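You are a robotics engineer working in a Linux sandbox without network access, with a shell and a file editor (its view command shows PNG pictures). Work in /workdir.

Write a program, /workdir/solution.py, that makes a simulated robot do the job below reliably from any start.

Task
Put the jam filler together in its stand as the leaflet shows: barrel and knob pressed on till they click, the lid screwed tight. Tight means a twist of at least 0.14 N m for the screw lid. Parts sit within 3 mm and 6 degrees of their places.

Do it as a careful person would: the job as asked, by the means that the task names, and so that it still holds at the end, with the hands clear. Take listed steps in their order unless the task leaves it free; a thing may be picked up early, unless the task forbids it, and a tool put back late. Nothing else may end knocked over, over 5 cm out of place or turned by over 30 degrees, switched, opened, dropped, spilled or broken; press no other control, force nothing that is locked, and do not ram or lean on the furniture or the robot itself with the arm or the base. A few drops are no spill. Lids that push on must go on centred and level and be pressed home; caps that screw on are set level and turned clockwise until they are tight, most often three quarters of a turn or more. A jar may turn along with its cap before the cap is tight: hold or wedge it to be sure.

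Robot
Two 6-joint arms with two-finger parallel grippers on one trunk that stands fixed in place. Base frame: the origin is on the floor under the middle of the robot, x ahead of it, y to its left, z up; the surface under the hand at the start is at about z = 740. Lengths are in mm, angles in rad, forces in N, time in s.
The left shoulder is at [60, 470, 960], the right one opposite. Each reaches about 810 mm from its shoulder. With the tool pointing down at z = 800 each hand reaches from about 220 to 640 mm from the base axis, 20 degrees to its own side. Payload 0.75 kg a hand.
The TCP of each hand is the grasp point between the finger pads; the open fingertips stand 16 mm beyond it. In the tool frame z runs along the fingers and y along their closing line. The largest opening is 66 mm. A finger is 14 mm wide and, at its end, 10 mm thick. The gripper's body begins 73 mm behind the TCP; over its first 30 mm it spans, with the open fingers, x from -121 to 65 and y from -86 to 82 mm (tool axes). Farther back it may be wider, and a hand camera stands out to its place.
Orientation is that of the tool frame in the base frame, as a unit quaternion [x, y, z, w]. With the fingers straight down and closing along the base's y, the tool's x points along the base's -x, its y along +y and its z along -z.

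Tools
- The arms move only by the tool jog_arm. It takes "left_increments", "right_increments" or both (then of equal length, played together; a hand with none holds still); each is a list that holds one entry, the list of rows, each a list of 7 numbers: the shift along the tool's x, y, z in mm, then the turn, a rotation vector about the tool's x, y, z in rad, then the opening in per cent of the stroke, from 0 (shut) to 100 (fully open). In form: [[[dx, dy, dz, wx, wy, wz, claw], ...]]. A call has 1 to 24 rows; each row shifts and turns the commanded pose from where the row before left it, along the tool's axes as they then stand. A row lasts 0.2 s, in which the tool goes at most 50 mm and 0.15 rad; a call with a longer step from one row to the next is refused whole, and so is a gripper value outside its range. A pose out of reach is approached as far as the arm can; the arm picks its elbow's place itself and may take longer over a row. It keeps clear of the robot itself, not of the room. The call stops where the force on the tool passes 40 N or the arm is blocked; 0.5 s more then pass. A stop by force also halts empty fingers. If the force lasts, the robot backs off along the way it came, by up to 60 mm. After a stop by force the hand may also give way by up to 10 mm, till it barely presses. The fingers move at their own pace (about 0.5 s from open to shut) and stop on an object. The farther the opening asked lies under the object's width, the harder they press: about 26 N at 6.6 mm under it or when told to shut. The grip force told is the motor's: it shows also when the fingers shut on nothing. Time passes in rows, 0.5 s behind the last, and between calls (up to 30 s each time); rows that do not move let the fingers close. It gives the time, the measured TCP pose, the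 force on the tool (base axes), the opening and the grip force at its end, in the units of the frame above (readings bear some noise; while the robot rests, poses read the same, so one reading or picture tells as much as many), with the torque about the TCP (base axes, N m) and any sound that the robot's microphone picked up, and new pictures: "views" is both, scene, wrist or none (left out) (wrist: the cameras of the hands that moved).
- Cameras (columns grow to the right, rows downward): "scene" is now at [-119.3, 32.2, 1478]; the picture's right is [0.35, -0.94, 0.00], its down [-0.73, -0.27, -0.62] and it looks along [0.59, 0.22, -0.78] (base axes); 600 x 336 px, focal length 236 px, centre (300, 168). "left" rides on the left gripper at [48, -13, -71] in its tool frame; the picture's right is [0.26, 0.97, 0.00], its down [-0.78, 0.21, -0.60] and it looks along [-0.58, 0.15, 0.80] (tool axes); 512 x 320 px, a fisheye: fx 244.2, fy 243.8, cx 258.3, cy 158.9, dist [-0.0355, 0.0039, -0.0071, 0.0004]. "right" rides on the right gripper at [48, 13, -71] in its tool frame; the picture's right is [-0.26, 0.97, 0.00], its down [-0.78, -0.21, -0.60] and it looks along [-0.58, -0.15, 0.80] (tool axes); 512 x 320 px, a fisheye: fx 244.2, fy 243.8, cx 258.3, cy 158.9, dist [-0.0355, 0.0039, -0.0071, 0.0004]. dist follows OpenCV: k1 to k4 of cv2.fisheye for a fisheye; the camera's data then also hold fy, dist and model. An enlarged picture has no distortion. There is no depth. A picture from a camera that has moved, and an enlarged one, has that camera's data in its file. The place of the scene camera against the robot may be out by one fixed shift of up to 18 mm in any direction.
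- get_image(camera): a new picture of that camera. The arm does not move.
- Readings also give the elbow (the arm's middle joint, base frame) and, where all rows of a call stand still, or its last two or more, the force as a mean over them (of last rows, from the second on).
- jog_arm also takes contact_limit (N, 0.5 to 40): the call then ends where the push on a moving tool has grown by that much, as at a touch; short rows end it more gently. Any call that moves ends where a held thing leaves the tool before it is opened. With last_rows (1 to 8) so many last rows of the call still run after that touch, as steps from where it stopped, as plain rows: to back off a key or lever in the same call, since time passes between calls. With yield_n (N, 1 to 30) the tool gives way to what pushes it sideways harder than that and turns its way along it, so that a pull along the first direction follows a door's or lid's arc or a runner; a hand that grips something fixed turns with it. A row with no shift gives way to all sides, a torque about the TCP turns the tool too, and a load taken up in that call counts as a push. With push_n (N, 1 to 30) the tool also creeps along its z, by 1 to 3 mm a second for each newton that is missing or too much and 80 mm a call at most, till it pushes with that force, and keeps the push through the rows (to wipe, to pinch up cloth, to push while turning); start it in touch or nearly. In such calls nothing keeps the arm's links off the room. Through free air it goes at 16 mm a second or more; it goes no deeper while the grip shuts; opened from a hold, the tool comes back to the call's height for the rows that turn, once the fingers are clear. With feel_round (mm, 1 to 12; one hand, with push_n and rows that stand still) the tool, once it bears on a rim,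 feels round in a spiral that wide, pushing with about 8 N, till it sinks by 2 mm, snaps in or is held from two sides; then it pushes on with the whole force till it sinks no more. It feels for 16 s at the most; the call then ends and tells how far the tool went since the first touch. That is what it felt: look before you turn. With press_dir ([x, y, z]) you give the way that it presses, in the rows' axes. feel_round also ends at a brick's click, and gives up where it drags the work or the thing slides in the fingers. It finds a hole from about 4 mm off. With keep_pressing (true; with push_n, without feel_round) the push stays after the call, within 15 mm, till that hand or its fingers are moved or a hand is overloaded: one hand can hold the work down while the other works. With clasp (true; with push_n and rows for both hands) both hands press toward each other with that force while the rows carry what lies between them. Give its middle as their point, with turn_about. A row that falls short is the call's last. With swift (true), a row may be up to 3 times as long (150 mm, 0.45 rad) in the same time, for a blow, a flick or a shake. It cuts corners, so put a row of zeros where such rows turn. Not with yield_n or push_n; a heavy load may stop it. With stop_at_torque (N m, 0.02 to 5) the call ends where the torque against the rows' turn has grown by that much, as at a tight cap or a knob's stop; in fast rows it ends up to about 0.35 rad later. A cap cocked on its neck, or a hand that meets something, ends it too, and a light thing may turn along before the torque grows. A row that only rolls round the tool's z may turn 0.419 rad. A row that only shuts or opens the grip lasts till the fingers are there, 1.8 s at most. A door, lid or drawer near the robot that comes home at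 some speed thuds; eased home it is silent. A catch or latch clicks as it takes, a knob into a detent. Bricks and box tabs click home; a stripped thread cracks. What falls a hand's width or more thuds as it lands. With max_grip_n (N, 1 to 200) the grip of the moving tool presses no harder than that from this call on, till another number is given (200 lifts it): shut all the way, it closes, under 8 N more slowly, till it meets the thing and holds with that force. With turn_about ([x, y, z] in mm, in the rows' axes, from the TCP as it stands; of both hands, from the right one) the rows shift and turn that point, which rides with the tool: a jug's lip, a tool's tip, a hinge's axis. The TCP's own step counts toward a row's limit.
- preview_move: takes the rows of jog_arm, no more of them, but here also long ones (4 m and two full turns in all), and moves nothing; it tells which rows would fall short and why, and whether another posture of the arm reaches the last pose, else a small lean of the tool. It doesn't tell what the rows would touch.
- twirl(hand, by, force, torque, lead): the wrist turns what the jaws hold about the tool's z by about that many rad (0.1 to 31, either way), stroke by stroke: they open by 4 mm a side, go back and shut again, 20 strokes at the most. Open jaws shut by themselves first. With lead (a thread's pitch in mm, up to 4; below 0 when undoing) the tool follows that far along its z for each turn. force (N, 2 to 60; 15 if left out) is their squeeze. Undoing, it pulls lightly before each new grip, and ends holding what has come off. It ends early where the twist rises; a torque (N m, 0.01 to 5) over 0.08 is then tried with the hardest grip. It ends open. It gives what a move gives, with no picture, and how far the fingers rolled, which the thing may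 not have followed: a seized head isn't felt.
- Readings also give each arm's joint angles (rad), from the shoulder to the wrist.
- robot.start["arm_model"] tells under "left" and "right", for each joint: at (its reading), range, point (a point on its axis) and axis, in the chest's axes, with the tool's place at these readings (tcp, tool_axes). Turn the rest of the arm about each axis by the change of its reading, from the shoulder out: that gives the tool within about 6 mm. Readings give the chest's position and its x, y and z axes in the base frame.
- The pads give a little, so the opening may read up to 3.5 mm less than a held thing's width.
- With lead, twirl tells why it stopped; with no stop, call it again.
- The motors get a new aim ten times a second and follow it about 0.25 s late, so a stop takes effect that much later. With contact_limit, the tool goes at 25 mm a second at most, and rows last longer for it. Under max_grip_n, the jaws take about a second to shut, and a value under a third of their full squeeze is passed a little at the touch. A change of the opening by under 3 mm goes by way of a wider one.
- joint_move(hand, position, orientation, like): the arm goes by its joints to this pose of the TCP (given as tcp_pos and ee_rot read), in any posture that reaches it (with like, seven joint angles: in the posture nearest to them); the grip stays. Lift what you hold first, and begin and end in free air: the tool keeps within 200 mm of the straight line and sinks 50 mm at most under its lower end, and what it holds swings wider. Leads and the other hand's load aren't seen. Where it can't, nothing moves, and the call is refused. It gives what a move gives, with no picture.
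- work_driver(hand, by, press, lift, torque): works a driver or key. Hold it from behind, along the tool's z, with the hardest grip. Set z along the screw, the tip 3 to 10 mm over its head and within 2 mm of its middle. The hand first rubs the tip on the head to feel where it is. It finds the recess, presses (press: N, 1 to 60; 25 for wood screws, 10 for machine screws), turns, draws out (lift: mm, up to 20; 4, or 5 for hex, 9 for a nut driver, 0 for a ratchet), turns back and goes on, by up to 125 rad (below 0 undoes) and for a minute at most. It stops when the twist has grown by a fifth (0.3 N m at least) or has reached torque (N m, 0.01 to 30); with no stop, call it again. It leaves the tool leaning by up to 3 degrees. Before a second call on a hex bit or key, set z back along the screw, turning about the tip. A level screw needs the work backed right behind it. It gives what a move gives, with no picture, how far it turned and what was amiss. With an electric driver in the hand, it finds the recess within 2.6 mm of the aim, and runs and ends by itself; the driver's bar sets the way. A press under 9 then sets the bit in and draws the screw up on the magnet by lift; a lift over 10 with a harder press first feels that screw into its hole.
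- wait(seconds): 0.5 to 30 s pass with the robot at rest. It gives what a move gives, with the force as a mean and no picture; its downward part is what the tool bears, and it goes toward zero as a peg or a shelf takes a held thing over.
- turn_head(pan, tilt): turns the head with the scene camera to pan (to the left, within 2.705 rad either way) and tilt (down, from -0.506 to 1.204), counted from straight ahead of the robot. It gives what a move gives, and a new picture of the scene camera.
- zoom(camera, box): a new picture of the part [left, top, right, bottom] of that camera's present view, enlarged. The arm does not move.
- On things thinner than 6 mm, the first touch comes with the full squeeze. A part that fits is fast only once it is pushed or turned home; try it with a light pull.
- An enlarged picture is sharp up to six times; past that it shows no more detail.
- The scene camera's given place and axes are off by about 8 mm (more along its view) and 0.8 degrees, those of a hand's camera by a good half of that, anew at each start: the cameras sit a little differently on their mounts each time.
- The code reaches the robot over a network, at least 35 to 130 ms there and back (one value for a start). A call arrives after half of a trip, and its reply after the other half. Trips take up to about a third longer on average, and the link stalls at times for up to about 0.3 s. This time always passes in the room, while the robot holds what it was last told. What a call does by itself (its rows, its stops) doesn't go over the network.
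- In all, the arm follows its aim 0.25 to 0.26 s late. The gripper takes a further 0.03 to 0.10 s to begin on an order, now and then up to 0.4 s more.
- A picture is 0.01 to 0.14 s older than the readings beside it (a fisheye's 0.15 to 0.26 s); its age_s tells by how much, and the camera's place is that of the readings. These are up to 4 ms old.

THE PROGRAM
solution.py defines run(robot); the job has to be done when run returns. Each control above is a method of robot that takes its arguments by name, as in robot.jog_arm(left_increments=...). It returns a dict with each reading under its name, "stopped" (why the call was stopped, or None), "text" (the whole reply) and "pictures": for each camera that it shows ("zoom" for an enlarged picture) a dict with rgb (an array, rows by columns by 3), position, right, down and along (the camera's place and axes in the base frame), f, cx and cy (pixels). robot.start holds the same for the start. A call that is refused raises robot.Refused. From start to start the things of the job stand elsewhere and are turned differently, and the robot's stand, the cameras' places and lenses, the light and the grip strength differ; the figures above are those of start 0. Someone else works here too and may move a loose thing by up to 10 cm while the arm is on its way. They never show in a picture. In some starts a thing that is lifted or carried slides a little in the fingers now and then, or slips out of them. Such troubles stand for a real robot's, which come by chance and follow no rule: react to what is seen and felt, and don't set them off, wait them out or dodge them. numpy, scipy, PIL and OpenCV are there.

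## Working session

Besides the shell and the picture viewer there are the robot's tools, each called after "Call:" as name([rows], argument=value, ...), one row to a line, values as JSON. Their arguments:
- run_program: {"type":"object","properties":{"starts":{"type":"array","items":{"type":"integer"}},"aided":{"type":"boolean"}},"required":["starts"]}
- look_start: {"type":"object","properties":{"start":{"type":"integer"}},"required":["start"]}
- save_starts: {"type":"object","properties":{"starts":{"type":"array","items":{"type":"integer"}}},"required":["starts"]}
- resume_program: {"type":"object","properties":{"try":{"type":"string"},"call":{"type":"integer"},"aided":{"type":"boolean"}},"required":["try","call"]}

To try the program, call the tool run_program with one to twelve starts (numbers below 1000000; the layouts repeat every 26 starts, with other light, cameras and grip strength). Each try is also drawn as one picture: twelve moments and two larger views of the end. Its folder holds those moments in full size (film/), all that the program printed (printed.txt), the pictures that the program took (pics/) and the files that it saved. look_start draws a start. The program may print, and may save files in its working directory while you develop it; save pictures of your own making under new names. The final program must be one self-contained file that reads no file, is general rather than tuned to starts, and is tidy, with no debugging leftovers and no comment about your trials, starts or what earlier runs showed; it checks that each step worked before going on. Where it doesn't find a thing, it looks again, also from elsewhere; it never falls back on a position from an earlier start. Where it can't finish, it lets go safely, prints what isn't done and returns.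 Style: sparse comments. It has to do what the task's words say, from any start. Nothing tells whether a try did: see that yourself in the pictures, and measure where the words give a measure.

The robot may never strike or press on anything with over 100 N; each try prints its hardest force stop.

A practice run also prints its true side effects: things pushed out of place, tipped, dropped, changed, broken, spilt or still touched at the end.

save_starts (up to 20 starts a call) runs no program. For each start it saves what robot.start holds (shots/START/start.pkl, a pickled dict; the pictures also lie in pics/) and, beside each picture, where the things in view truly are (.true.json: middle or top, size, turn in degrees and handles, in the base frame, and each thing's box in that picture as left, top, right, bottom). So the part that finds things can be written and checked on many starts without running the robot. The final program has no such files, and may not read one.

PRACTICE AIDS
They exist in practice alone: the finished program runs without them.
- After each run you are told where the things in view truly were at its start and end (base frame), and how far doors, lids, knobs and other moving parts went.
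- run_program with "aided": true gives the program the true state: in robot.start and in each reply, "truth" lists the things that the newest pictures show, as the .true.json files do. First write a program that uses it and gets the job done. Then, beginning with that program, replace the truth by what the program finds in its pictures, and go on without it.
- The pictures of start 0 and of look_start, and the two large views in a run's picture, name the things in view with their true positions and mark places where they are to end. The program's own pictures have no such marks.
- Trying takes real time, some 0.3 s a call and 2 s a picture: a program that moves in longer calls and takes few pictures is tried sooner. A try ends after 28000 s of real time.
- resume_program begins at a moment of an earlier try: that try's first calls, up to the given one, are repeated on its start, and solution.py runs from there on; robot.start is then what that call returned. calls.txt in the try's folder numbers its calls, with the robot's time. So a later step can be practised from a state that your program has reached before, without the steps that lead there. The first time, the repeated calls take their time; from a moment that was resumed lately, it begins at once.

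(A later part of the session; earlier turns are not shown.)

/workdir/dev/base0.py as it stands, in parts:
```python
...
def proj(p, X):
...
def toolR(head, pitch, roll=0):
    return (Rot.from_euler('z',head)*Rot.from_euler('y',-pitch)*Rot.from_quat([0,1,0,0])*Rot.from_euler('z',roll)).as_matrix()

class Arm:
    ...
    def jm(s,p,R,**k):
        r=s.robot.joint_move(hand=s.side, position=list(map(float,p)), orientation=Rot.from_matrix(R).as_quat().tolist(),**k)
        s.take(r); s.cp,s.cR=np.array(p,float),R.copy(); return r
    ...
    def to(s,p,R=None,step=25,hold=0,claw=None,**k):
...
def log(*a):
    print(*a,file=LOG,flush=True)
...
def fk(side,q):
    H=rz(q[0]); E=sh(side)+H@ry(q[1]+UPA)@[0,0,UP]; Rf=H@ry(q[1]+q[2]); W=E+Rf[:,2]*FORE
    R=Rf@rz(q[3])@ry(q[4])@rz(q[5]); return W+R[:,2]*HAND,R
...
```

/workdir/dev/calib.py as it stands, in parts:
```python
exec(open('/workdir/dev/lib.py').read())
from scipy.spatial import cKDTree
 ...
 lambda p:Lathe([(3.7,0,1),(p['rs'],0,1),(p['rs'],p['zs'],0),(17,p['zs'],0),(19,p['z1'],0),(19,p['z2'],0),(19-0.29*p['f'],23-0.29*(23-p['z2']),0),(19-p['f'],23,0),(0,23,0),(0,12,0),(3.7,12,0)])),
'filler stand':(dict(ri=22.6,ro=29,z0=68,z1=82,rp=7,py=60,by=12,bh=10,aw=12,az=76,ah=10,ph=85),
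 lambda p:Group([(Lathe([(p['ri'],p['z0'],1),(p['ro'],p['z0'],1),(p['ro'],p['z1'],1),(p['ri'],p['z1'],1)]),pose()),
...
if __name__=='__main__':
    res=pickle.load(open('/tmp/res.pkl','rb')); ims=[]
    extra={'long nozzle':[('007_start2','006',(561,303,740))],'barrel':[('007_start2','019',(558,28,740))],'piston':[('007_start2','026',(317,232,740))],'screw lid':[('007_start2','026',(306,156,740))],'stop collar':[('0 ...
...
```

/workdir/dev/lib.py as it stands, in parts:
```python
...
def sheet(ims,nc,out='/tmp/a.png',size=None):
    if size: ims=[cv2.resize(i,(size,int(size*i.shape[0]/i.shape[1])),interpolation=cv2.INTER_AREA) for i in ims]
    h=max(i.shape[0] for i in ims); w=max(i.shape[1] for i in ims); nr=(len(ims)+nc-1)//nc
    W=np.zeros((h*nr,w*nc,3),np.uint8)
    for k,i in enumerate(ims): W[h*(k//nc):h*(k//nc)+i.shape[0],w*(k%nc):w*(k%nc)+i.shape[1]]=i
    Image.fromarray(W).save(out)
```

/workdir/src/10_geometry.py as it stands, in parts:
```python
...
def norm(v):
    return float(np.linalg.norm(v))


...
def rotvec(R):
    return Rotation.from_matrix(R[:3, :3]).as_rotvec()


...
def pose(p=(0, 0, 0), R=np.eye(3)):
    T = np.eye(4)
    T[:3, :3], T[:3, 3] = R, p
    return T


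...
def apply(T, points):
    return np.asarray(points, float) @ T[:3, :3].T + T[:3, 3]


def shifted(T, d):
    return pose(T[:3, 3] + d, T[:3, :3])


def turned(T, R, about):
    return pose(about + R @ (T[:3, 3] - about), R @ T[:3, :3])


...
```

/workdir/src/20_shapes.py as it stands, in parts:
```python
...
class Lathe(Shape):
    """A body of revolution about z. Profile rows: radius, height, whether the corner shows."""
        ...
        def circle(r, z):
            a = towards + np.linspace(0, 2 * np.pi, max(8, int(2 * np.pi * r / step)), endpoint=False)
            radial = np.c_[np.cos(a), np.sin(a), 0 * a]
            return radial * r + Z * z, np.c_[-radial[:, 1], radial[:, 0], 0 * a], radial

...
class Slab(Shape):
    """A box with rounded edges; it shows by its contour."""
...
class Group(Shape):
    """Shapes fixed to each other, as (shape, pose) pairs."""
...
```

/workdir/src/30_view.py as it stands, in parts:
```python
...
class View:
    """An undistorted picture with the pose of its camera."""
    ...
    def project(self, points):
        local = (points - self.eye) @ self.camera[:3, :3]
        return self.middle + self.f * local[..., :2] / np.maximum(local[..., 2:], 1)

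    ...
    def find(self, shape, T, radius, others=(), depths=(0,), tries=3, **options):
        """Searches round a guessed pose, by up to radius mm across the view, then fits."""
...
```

View /tmp/a.png

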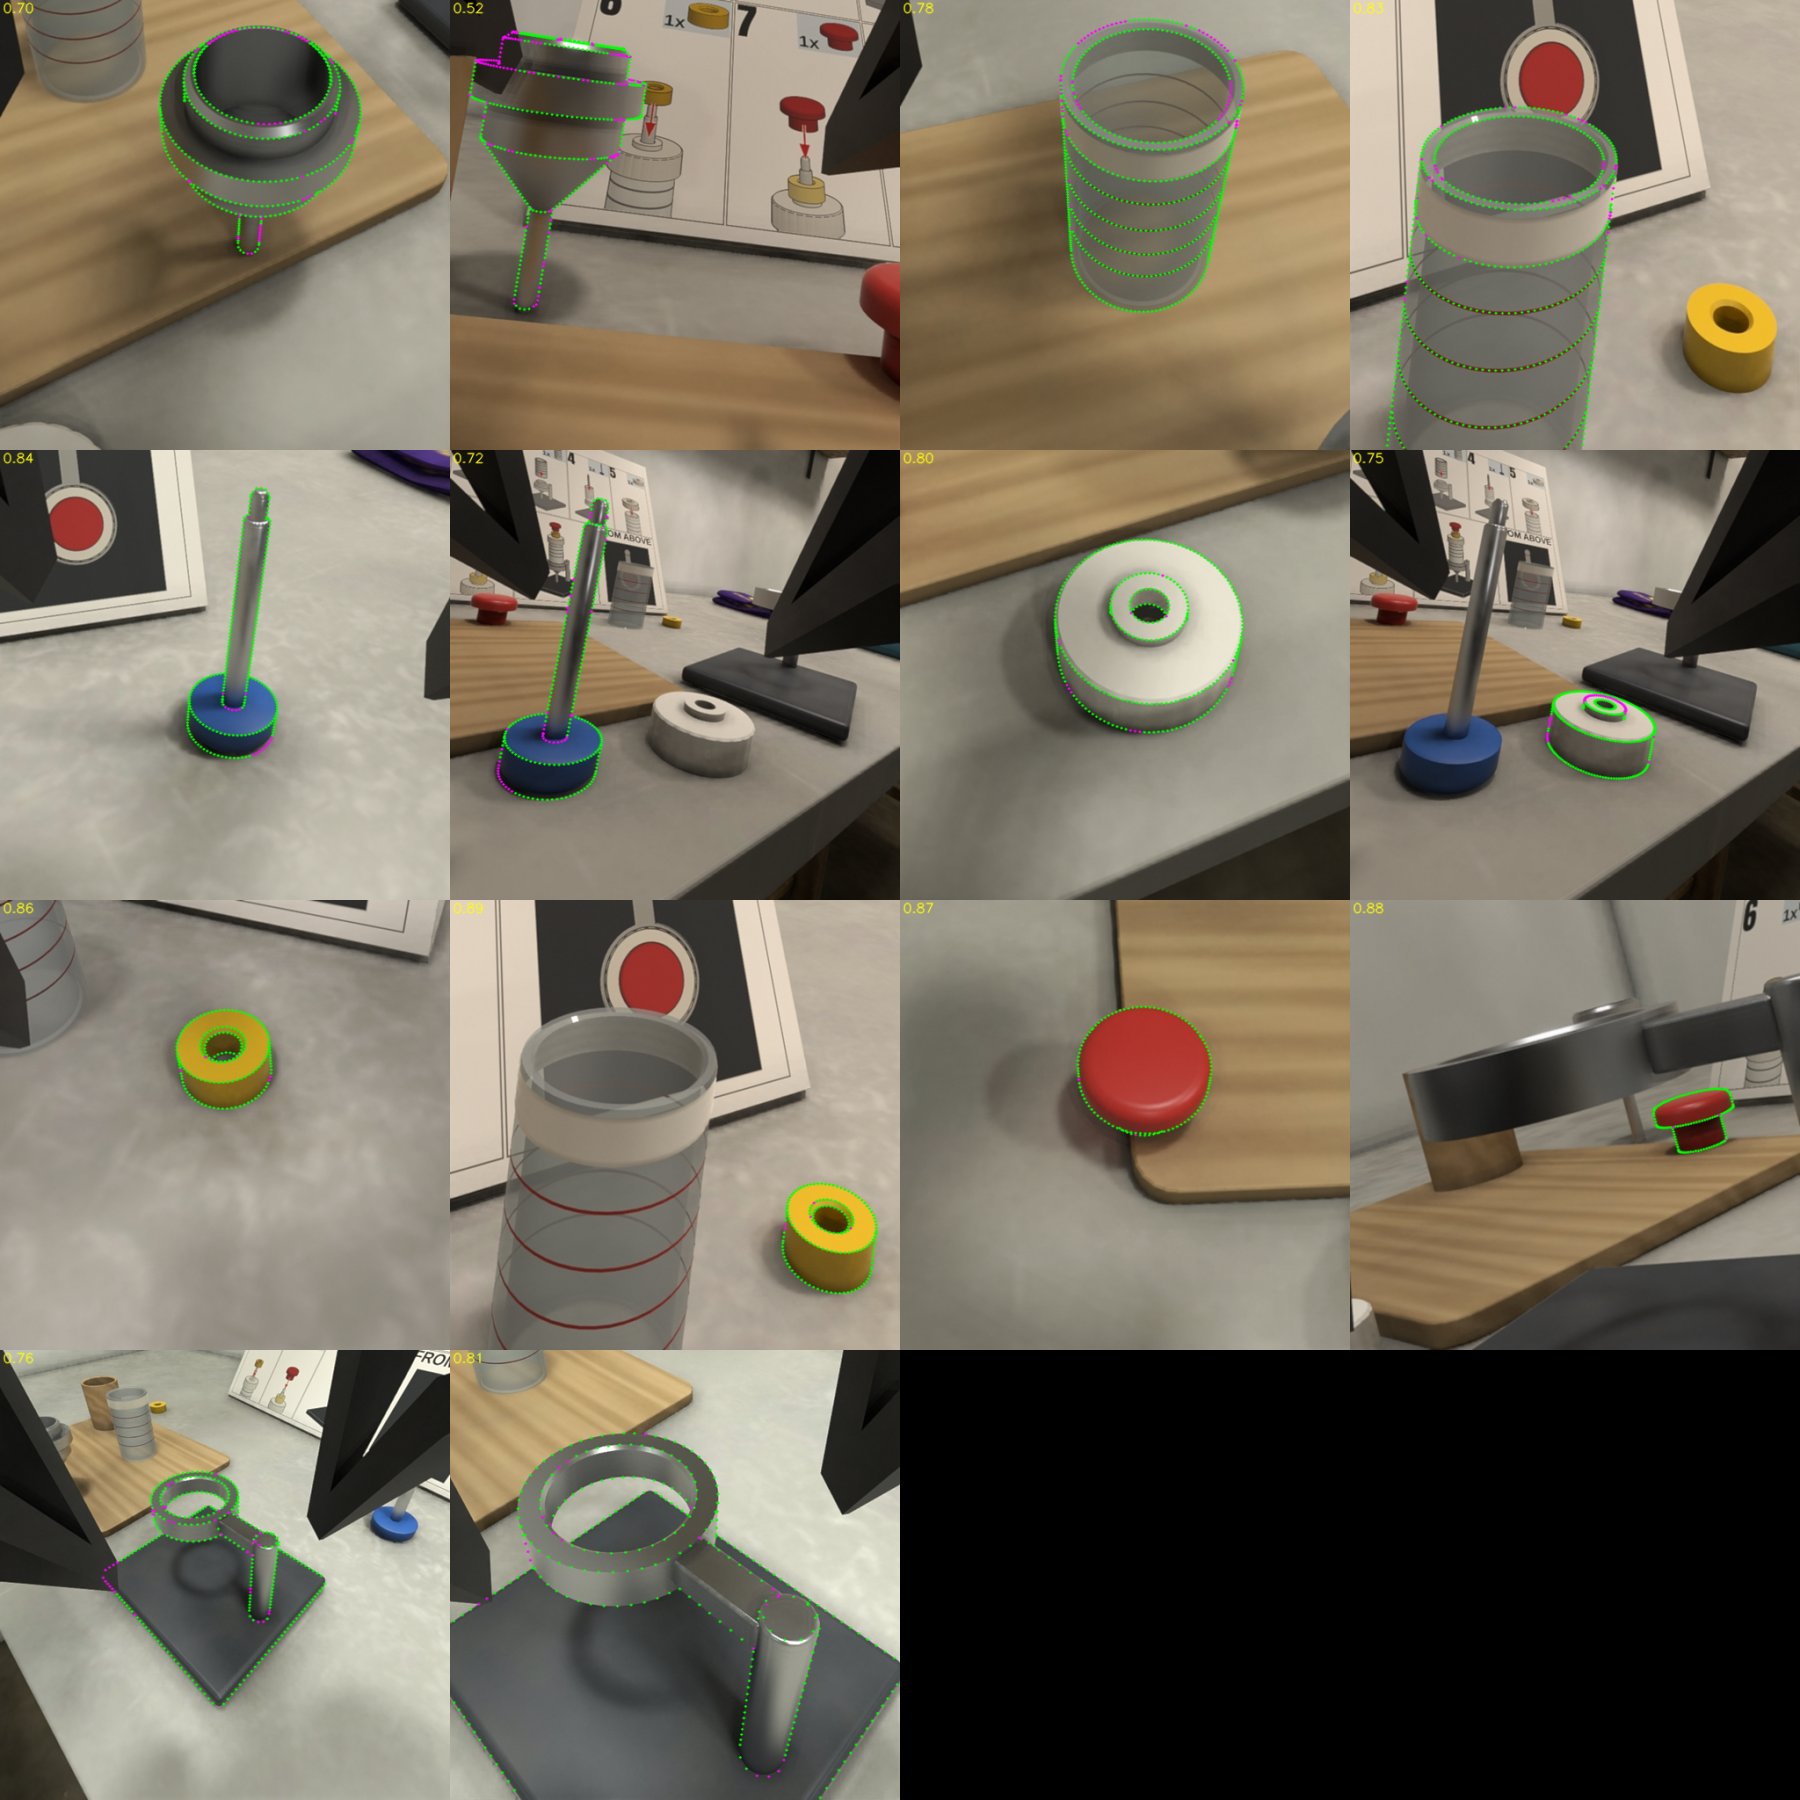

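```bash
cd /workdir; cat > src/25_models.py <<'E'
NOZZLE = Lathe([(0, 0, 0), (2.5, 0, 0), (3.5, 1, 0), (3.5, 29.6, 0), (21, 49.8, 1), (21, 62, 0), (26, 62, 1),
                (26, 72, 1), (19.7, 72, 0), (19.7, 80, 1), (17.6, 82, 0), (17.1, 82, 1), (17.1, 56, 0), (0, 56, 0)])
BARREL = Lathe([(20, 1.5, 0), (21.5, 0, 0), (23, 0, 1), (23, 80, 1), (21, 80, 0), (20, 79, 1)],
               bands=[(23, 67.9)], lines=[(23.1, 22.3 + 12 * i) for i in range(4)])
PISTON = Lathe([(0, 0, 0), (17.5, 0, 1), (19.4, 2, 0), (19.4, 13.7, 1), (4.9, 13.7, 0), (4.9, 101.5, 0),
                (4, 102.4, 0), (3.4, 102.4, 0), (3.4, 111, 0), (2.3, 113, 0), (0, 113, 0)])
LID = Lathe([(23.5, 0, 1), (27, 0, 1), (27, 17, 1), (11, 17, 0), (11, 22, 1), (5.6, 22, 1), (5.6, 14, 1),
             (23.5, 14, 0)])
COLLAR = Lathe([(5.6, 1.2, 1), (6.9, 0, 1), (14, 0, 1), (14, 12, 1), (6.9, 12, 1), (5.6, 10.8, 1)])
KNOB = Lathe([(3.7, 0, 1), (12, 0, 1), (12, 14.2, 0), (18.5, 14.2, 0), (19, 14.7, 0), (19, 20.1, 0), (18.1, 22.2, 0),
              (15.9, 23, 0), (0, 23, 0), (0, 12, 0), (3.7, 12, 0)])
RING = Lathe([(22, 0, 1), (29, 0, 1), (29, 14, 1), (22.8, 14, 1), (22, 13, 0)])
POST = Lathe([(0, 0, 0), (7, 0, 0), (7, 72, 0), (6, 73, 1), (0, 73, 0)])
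STAND = Group([(RING, pose((0, 0, 71))), (POST, pose((0, 60.2, 12))),
               (Slab((120, 135, 10.4), 3), pose((0, 12.3, 7.2))), (Slab((11.8, 30, 10.6), 1.5), pose((0, 42, 77.7)))],
              (0, 10, 42))


E
cat > dev/t2.py <<'E'
exec(open('/workdir/dev/lib.py').read())
res=pickle.load(open('/tmp/res.pkl','rb'))
for r in res:
    if r['name']!='filler stand': continue
    d=r['d']; v=View(d['pic']); F,q=v.find(STAND,r['T'],35,depths=(-12,0,12),slack=(40,.3))
    E=r['T']@inv(F)   # read world -> true world
    H=pose(d['p'],d['R']); Ht=E@H
    e=inv(H)@Ht; cam=E@v.camera
    print(r['run'][-2:],d['side'][0],'%.2f'%q,'q',d['q'],'dW',Ht[:3,3]-H[:3,3],'rW',np.degrees(rotvec(E)),'| dT',e[:3,3].round(1),'rT',np.degrees(rotvec(e)).round(1))
E
python3 dev/t2.py
```

```text
15 r 0.60 q [ 1.01  0.38  1.65 -0.01  0.84  0.04] dW [ 1.74 -6.72  4.71] rW [-3.35  0.19  1.1 ] | dT [ 3.1 -5.2 -5.8] rT [ 1.4  2.9 -1.5]
15 r 0.67 q [ 1.03  0.15  1.83 -0.02  0.91  0.07] dW [ 5.52 -7.66 -1.51] rW [-2.51 -0.94  2.03] | dT [ 3.5 -8.9  0.6] rT [ 1.6  1.6 -2.5]
15 r 0.78 q [ 0.79  0.22  1.94  0.4   0.65 -0.87] dW [ 0.21 -5.22 -1.23] rW [-2.5  -0.89  2.47] | dT [ 5.1 -1.2 -1. ] rT [ 0.2  2.3 -2.8]
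15 r 0.79 q [ 1.24  0.28  1.84 -0.42  0.72  0.93] dW [ 1.8  -5.74  1.16] rW [-2.05 -2.65  1.58] | dT [ 1.  -5.8 -1.7] rT [ 2.2 -1.1 -2.8]
15 r 0.56 q [ 1.02  0.44  1.38 -0.01  1.23  0.04] dW [ 8.87 -8.79  2.8 ] rW [-2.05  0.53  1.41] | dT [  2.1 -12.3  -3. ] rT [ 0.6  2.  -1.5]
15 r 0.74 q [ 1.09  0.49  1.38 -0.02  1.09  0.92] dW [ 1.63 -6.13 -0.86] rW [-2.74 -2.33  1.34] | dT [-0.5 -6.4  0.1] rT [ 2.9 -1.6 -1.9]
15 r 0.76 q [ 0.9   0.44  1.48  0.02  1.07 -0.88] dW [ 3.81 -4.27 -3.69] rW [-2.82 -1.64  1.54] | dT [ 5.3 -2.5  3.4] rT [ 0.8  2.9 -2. ]
15 r 0.58 q [ 1.01  0.39  1.64 -0.01  0.87  0.04] dW [ 0.05 -7.65  2.38] rW [-3.33 -0.3   1.22] | dT [ 5.5 -4.3 -3.8] rT [ 1.8  2.6 -1.7]
15 r 0.62 q [ 1.08 -0.09  1.92 -0.03  1.05  0.11] dW [12.17 -8.1   1.98] rW [-2.5  -0.73  1.85] | dT [ -0.6 -14.6  -1.9] rT [ 1.4  1.7 -2.3]
15 r 0.76 q [ 0.99  0.55  1.42 -0.01  0.9   0.01] dW [ 0.5  -6.   -1.31] rW [-2.74 -1.82  1.61] | dT [ 4.9 -3.8 -0. ] rT [ 2.5  1.3 -2.4]
15 l 0.71 q [-0.99  0.34  1.71  0.01  0.81 -0.04] dW [  2.36   4.12 -11.61] rW [ 1.89 -0.2  -0.22] | dT [ 5.2  4.3 10.6] rT [-1.1  1.4  0.6]
15 l 0.68 q [-1.02  0.11  1.88  0.02  0.9  -0.07] dW [  4.61   0.55 -16.07] rW [ 1.98 -0.49 -0.3 ] | dT [ 1.8  4.1 16.1] rT [-1.4  1.3  0.7]
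15 l 0.80 q [-1.23  0.25  1.9   0.43  0.69 -0.96] dW [ 3.7   2.68 -6.94] rW [ 2.48 -0.89  0.15] | dT [1.4 4.2 7. ] rT [-2.4  0.6  1. ]
15 l 0.83 q [-0.77  0.2   1.97 -0.4   0.67  0.88] dW [ -1.9   0.9 -11. ] rW [ 2.    0.46 -0.74] | dT [ 5.7 -1.5  9.5] rT [0.3 2.1 0.6]
15 l 0.73 q [-1.    0.4   1.44  0.    1.21 -0.04] dW [ 2.05  5.3  -9.49] rW [ 2.57 -0.37 -0.14] | dT [4.  4.7 9.2] rT [-1.8  1.9  0.3]
15 l 0.69 q [-0.89  0.4   1.56 -0.01  1.02  0.87] dW [  2.86   2.99 -11.98] rW [ 1.03 -0.22 -0.4 ] | dT [ 4.8  0.9 11.7] rT [0.  1.  0.5]
15 l 0.74 q [-1.08  0.46  1.44  0.02  1.07 -0.93] dW [  0.97   4.01 -10.36] rW [ 2.59 -0.56 -0.05] | dT [1.  5.5 9.7] rT [-2.6 -0.1  0.4]
15 l 0.68 q [-0.99  0.35  1.7   0.01  0.85 -0.04] dW [  2.     3.16 -18.17] rW [ 2.02 -0.18 -0.28] | dT [ 5.9  3.4 17.3] rT [-1.2  1.6  0.6]
15 l 0.68 q [-1.06 -0.12  1.97  0.03  1.04 -0.12] dW [  6.63  -1.22 -14.55] rW [ 1.95 -0.7  -0.24] | dT [-0.9  4.7 15.3] rT [-1.6  1.2  0.7]
15 l 0.74 q [-1.    0.91  0.37 -0.01  2.08 -0.04] dW [-0.28  3.23 -6.25] rW [ 2.05 -0.85  0.31] | dT [1.4 1.6 6.7] rT [-1.8  1.2 -0.7]
28 r 0.72 q [ 1.08  0.34  1.7  -0.01  0.82  0.04] dW [-0.52  1.56 -7.01] rW [-1.73  1.77 -3.03] | dT [0.9 1.2 7. ] rT [0.2 2.4 3.1]
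28 r 0.75 q [ 1.1   0.12  1.87 -0.02  0.91  0.07] dW [ 0.41  1.3  -6.51] rW [-1.91  1.53 -3.32] | dT [0.3 0.3 6.6] rT [0.5 2.4 3.3]
28 r 0.54 q [ 0.85  0.19  1.98  0.41  0.64 -0.89] dW [-3.85  6.68 -8.96] rW [-2.04  2.89 -1.68] | dT [-1.7  4.7 10.7] rT [-1.6  2.4  2.6]
28 r 0.77 q [ 1.31  0.25  1.89 -0.43  0.7   0.95] dW [ 3.96  4.01 -4.32] rW [-0.18  1.15 -3.52] | dT [-3.2  0.9  6.3] rT [1.  1.1 3.4]
28 r 0.68 q [ 1.08  0.41  1.44 -0.    1.22  0.04] dW [-0.77 -0.92 -6.38] rW [-2.05  0.76 -3.62] | dT [1.7 0.2 6.3] rT [0.7 2.2 3.6]
28 r 0.73 q [ 1.16  0.46  1.45 -0.03  1.05  0.93] dW [ 2.49  2.12 -4.34] rW [-0.91  1.1  -3.21] | dT [-2.3  0.8  4.8] rT [1.  0.9 3.2]
28 r 0.74 q [ 0.97  0.41  1.54  0.02  1.05 -0.89] dW [-2.01 -3.19 -9.59] rW [-2.63  0.83 -3.53] | dT [3.5 3.7 8.9] rT [-1.1  2.7  3.4]
28 r 0.69 q [ 1.07  0.36  1.69 -0.01  0.84  0.04] dW [-1.06  1.07 -8.4 ] rW [-1.81  1.62 -3.16] | dT [1.7 1.5 8.2] rT [0.3 2.4 3.2]
28 r 0.76 q [ 1.15 -0.12  1.96 -0.04  1.04  0.12] dW [ 0.8   0.93 -4.24] rW [-1.87  1.37 -3.62] | dT [-0.1 -0.2  4.4] rT [0.7 2.3 3.5]
28 r 0.77 q [1.08 0.91 0.36 0.01 2.08 0.04] dW [-3.23 -4.73 -5.02] rW [-2.72 -0.25 -4.47] | dT [4.5 0.4 6.1] rT [0.6 2.2 4.7]
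28 r 0.72 q [ 1.05  0.52  1.48 -0.    0.91  0.01] dW [-1.01  1.   -9.83] rW [-1.86  1.59 -3.33] | dT [2.  1.4 9.6] rT [0.4 2.4 3.3]
28 l 0.46 q [-1.04  0.25  1.84  0.01  0.76 -0.04] dW [-2.08 -0.17 -2.27] rW [ 2.23 -2.56 -2.17] | dT [ 1.6 -1.8  1.9] rT [-2.6  0.5  3. ]
28 l 0.45 q [-1.08  0.02  2.    0.02  0.87 -0.08] dW [ 4.16  1.57 -2.57] rW [ 2.09 -1.94 -3.46] | dT [-0.2  4.4  2.7] rT [-1.8  0.7  4.1]
28 l 0.33 q [-1.3   0.17  2.01  0.46  0.67 -1.01] dW [ 0.37 -9.48  5.7 ] rW [-0.52 -0.02 -2.86] | dT [-7.6 -7.6 -2.7] rT [ 1.6 -0.3  2.4]
28 l 0.53 q [-0.8   0.12  2.08 -0.43  0.64  0.93] dW [ -6.32   1.21 -10.58] rW [ 3.57 -2.22 -3.72] | dT [ 6.4 -5.9  8.8] rT [-1.   3.2  4.5]
28 l 0.60 q [-1.05  0.3   1.6  -0.    1.15 -0.04] dW [ 5.71  1.65 -0.86] rW [ 3.23 -2.66 -3.34] | dT [-1.6  5.7  1. ] rT [-3.7  1.3  3.7]
28 l 0.61 q [-0.93  0.3   1.71 -0.02  0.96  0.89] dW [ 5.16  0.95 -3.08] rW [ 3.55 -2.99 -3.27] | dT [2.5 4.4 3.3] rT [-1.6  3.7  4. ]
28 l 0.53 q [-1.14  0.36  1.59  0.03  1.01 -0.94] dW [2.26 0.58 1.58] rW [ 1.11 -2.27 -3.98] | dT [-2.3  0.8 -1.4] rT [-1.  -1.4  4.4]
28 l 0.44 q [-1.04  0.26  1.83  0.02  0.8  -0.04] dW [-0.32 -0.67 -5.71] rW [ 1.87 -1.88 -3.37] | dT [ 1.  -0.7  5.6] rT [-1.7  0.6  3.9]
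28 l 0.45 q [-1.13 -0.21  2.06  0.04  1.04 -0.14] dW [7.88 2.15 1.05] rW [ 2.   -2.38 -2.45] | dT [-2.6  7.8 -0.4] rT [-2.3  0.4  3.2]
28 l 0.64 q [-1.05  0.65  0.85 -0.01  1.86 -0.04] dW [ 5.71 -0.49  7.08] rW [ 4.06 -3.29 -1.04] | dT [-1.8  4.6 -7.6] rT [-5.   1.7 -0. ]
```

```bash
cd /workdir; cat > dev/t2.py <<'E'
exec(open('/workdir/dev/lib.py').read())
exec(open('/workdir/dev/base0.py').read().split('UP=np')[1].join(['UP=np','']))
from scipy.optimize import least_squares
res=pickle.load(open('/tmp/res.pkl','rb'))
G={}
for r in res:
    if r['name']!='filler stand': continue
    d=r['d']; v=View(d['pic']); F,q=v.find(STAND,r['T'],35,depths=(-12,0,12),slack=(40,.3),spread=3)
    for k in range(2):
        F2,q2=v.fit(STAND,F,slack=(40,.3),spread=3-k*1.5)
        if q2>q: F,q=F2,q2
    r['F'],r['q']=F,q
    E=r['T']@inv(F); H=pose(d['p'],d['R'])
    G.setdefault((r['run'],d['side']),[]).append((d['q'],E@v.camera,inv(H)@v.camera,q))
pickle.dump(G,open('/tmp/G.pkl','wb'))
E
cat > dev/t3.py <<'E'
exec(open('/workdir/dev/lib.py').read())
exec(open('/workdir/dev/base0.py').read().split('UP=np')[1].join(['UP=np','']))
from scipy.optimize import least_squares
G=pickle.load(open('/tmp/G.pkl','rb'))
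for (run,side),L in G.items():
    print(run,side,np.round([l[3] for l in L],2))
    L=[l for l in L if l[3]>0.62]
    for mode in ('joint','world','joint+world'):
        def model(x,q,mount):
            if 'joint' in mode: H=pose(*fk(side,q+x[:6]/57.3))
            else: H=pose(*fk(side,q))
            if 'world' in mode: H=turned(H,rot(x[12:15]/57.3),H[:3,3])
            return shifted(H,x[15:18])@pose(x[6:9])@mount@pose(R=rot(x[9:12]/57.3))
        def resid(x):
            o=[]
            for q,C,m,_ in L:
                M=model(x,q,m); tip=inv(m)[:3,3]
                o.append(np.r_[apply(M,tip)-apply(C,tip),np.degrees(rotvec(C@inv(M)))*4])
            return np.array(o)
        pr=np.r_[[3]*6,[4]*3,[.4]*3,[3]*3,[1.]*3 if mode=='joint' else [8]*3]
        s=least_squares(lambda x:np.r_[resid(x).ravel(),x/pr],np.zeros(18))
        o=resid(s.x); print('  ',mode,s.x.round(1),'rms',o[:,:3].std(0).round(1),(o[:,3:].std(0)/4).round(2))
E
python3 dev/t2.py; python3 dev/t3.py
```

```text
010_start15 right [0.74 0.73 0.78 0.79 0.76 0.74 0.76 0.73 0.72 0.76]
   joint [ 0.8  0.4  0.  -3.2  0.9  0.4  0.3 -2.9 -2.4 -0.2 -0.1 -0.  -0.   0.  -0.   0.4 -0.2  0.2] rms [0.8 0.7 1.6] [0.09 0.11 0.09]
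   world [ 0.   0.   0.   0.   0.   0.   0.  -1.4  1.6 -0.4  0.   1.  -3.3 -2.2  2.2  0.9 -5.9 -0.2] rms [1.8 0.7 1.5] [0.2  0.31 0.29]
   joint+world [ 1.3  0.5  0.  -2.5  0.8  1.1  0.4 -1.7 -1.  -0.2  0.1  0.1 -0.6 -0.8  0.5  6.1 -4.3  2.4] rms [0.6 0.7 1.5] [0.09 0.09 0.09]
010_start15 left [0.71 0.68 0.8  0.83 0.73 0.69 0.74 0.68 0.68 0.74]
   joint [-0.2  0.2  0.5  1.3  1.  -0.4  0.1  1.   7.8 -0.3  0.3  0.2  0.   0.  -0.   1.6 -2.3 -0.1] rms [1.3 1.7 3.4] [0.34 0.14 0.12]
   world [ 0.   0.   0.   0.   0.   0.   0.9  0.2  7.6 -0.7  0.3 -0.4  2.5  0.  -0.7  0.8  3.3 -4.8] rms [2.  1.8 3.7] [0.32 0.28 0.32]
   joint+world [-0.2 -0.4  1.3  1.6  0.8 -0.5  1.8  1.2  9.2 -0.5  0.5  0.3 -0.2  0.5 -0.1  2.6 -7.   1. ] rms [1.4 1.8 3. ] [0.3  0.14 0.13]
010_start28 right [0.71 0.75 0.66 0.77 0.68 0.73 0.74 0.7  0.76 0.77 0.72]
   joint [ 0.2  0.7 -1.2 -1.3  2.2  4.2 -1.   3.1  5.3  0.9  0.4  0.3  0.   0.  -0.   0.4 -0.2 -0.1] rms [0.4 0.4 1.4] [0.1  0.13 0.12]
   world [ 0.   0.   0.   0.   0.   0.  -1.6  5.4 12.1  0.6 -0.6  2.5 -2.3 -0.1 -1.3  1.5 -4.4  5.8] rms [1.1 0.6 1.8] [0.27 0.49 0.49]
   joint+world [ 0.4  0.7 -1.3 -1.5  2.4  4.4 -1.1  3.7  4.5  0.9  0.2  0.2  0.3  0.3 -0.   1.8 -1.  -1.3] rms [0.4 0.4 1.4] [0.12 0.11 0.1 ]
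010_start28 left [0.75 0.79 0.53 0.72 0.75 0.71 0.76 0.73 0.79 0.64]
   joint [-1.7  0.4 -0.   6.   0.3  0.   2.7 -0.2 -1.4  0.7 -0.1 -0.1 -0.  -0.  -0.   1.  -4.4 -0.7] rms [1.1 1.  3.2] [0.22 0.45 0.14]
   world [ 0.   0.   0.   0.   0.   0.   4.5  0.6 -4.2  0.5 -1.2 -1.2  4.3 -5.3 -3.9  5.5 -3.5 -5.8] rms [3.6 0.9 3.5] [0.34 0.44 0.94]
   joint+world [ -0.8  -0.6   1.5   6.1   0.4   1.5   5.9   1.9  -2.8   0.6  -0.3  -0.2  -0.7  -0.2   0.7  -1.  -18.7  -0.7] rms [0.7 0.9 2.2] [0.33 0.29 0.13]
```

```bash
cd /workdir
cat > /tmp/e.py <<'E'
def run(robot):
    L=Arm(robot,'left'); R=Arm(robot,'right')
    L.jm([290,540,1080],toolR(0.3,0))
    r=robot.turn_head(pan=-0.2,tilt=0.75); hp=r['pictures']['scene']
    out=[]
    P=np.array([400,-60,1020.]); ray=P-hp['position']; ray/=np.linalg.norm(ray)
    z=np.cross([0,0,1],ray); z/=np.linalg.norm(z); z=z*0.8+0.6*np.cross(z,ray)*np.sign(np.cross(z,ray)[2])*-1
    for k,(xs,claw) in enumerate([(0,100),(1,100),(2,0),(3,100)]):
        a=[ray,np.cross(z,ray),-ray,-np.cross(z,ray)][xs]
        Rm=np.array([a,np.cross(z,a),z]).T
        try:
            R.jm(P,Rm); R.to(P+(P-R.p),claw=claw,hold=3)
        except Exception as e: log(k,e); continue
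        u,v=proj(hp,R.p-R.R[:,2]*80)[0]
        zz=robot.zoom(camera='scene',box=[int(u-100),int(v-56),int(u+100),int(v+56)])
        out.append(('head',zz['pictures']['zoom'],R.p,R.R,R.open))
    for arm,P in ((R,[400,-230,1000]),(L,[380,520,960])):
        arm.jm(P,toolR(0.3,0.2))
        for claw in (100,60,25,0):
            arm.to(arm.cp,claw=claw,hold=5)
            zz=robot.zoom(camera=arm.side,box=[146,50,370,274])
            out.append((arm.side,zz['pictures']['zoom'],arm.p,arm.R,arm.open))
    pickle.dump(out,open('grip.pkl','wb'))
E
cat dev/base0.py /tmp/e.py > solution.py
```

```text
(no output)
```

Call:
run_program(starts=[15], aided=true)

```text
start 15: the program ran to its end; ended at 37 s after 32 calls; force stops 0; side effects: none; picture: runs/011_start15/film.png
truly, at the start (base frame, mm): filler stand middle [382.0, 7.0, 782.0], turned 179.0 degrees; long nozzle middle [354.0, 206.0, 790.0], turned -72.0 degrees; piston middle [545.0, -75.0, 796.0], turned 46.0 degrees; stop collar middle [582.0, 339.0, 746.0], turned 101.0 degrees; barrel middle [461.0, 222.0, 789.0], turned 131.0 degrees; screw lid middle [306.0, 296.0, 751.0], turned -64.0 degrees; knob middle [374.0, 376.0, 760.0], turned 27.0 degrees; drying board middle [440.0, 250.0, 777.0], turned -90.0 degrees
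truly, at the end (base frame, mm): filler stand middle [382.0, 7.0, 782.0], turned 179.0 degrees; long nozzle middle [354.0, 206.0, 790.0], turned -72.0 degrees; piston middle [545.0, -75.0, 796.0], turned 46.0 degrees; stop collar middle [582.0, 339.0, 746.0], turned 101.0 degrees; barrel middle [461.0, 222.0, 789.0], turned 131.0 degrees; screw lid middle [306.0, 296.0, 751.0], turned -64.0 degrees; knob middle [374.0, 376.0, 760.0], turned 27.0 degrees; drying board middle [440.0, 250.0, 777.0], turned -90.0 degrees
```

```bash
cd /workdir; d=$(ls -d runs/* | tail -1); cat $d/log.txt; python3 - <<E
exec(open('/workdir/dev/lib.py').read())
D=pickle.load(open('$d/grip.pkl','rb')); ims=[]
for s,p,P,R,o in D:
    if s!='head': continue
    v=View(p); im=(255*(v.rgb/255)**0.55).astype(np.uint8); im=cv2.resize(im,None,fx=1.5,fy=1.5,interpolation=cv2.INTER_CUBIC)
    T=pose(P,R); e=abs(apply(inv(T),v.eye)); ax=Y if e[0]>e[1] else X
    for i in range(-120,121,20):
        for j in range(-200,41,20):
            u=v.project(apply(T,ax*i+Z*j))*1.5; cv2.circle(im,(int(u[0]),int(u[1])),2 if i%100 or j%100 else 4,(255,0,0) if i>0 else (0,255,0) if i==0 else (0,0,255),-1)
    cv2.putText(im,'grid '+('y' if ax is Y else 'x'),(5,20),0,.7,(255,255,0),2); ims.append(im)
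sheet(ims,2)
sheet([(255*(d[1]['rgb']/255)**0.6).astype(np.uint8) for d in D if d[0]!='head'],4,'/tmp/b.png',size=450)
print([(d[0],d[4],d[1]['f']) for d in D])
E
```

```text
[('head', 66.5, 740.6), ('head', 66.5, 740.6), ('head', 0.0, 740.6), ('head', 66.0, 740.6), ('right', 66.0, 464.9), ('right', 40.0, 464.9), ('right', 17.4, 464.9), ('right', 0.1, 464.9), ('left', 65.8, 464.9), ('left', 40.0, 464.9), ('left', 17.2, 464.9), ('left', 0.0, 464.9)]
```

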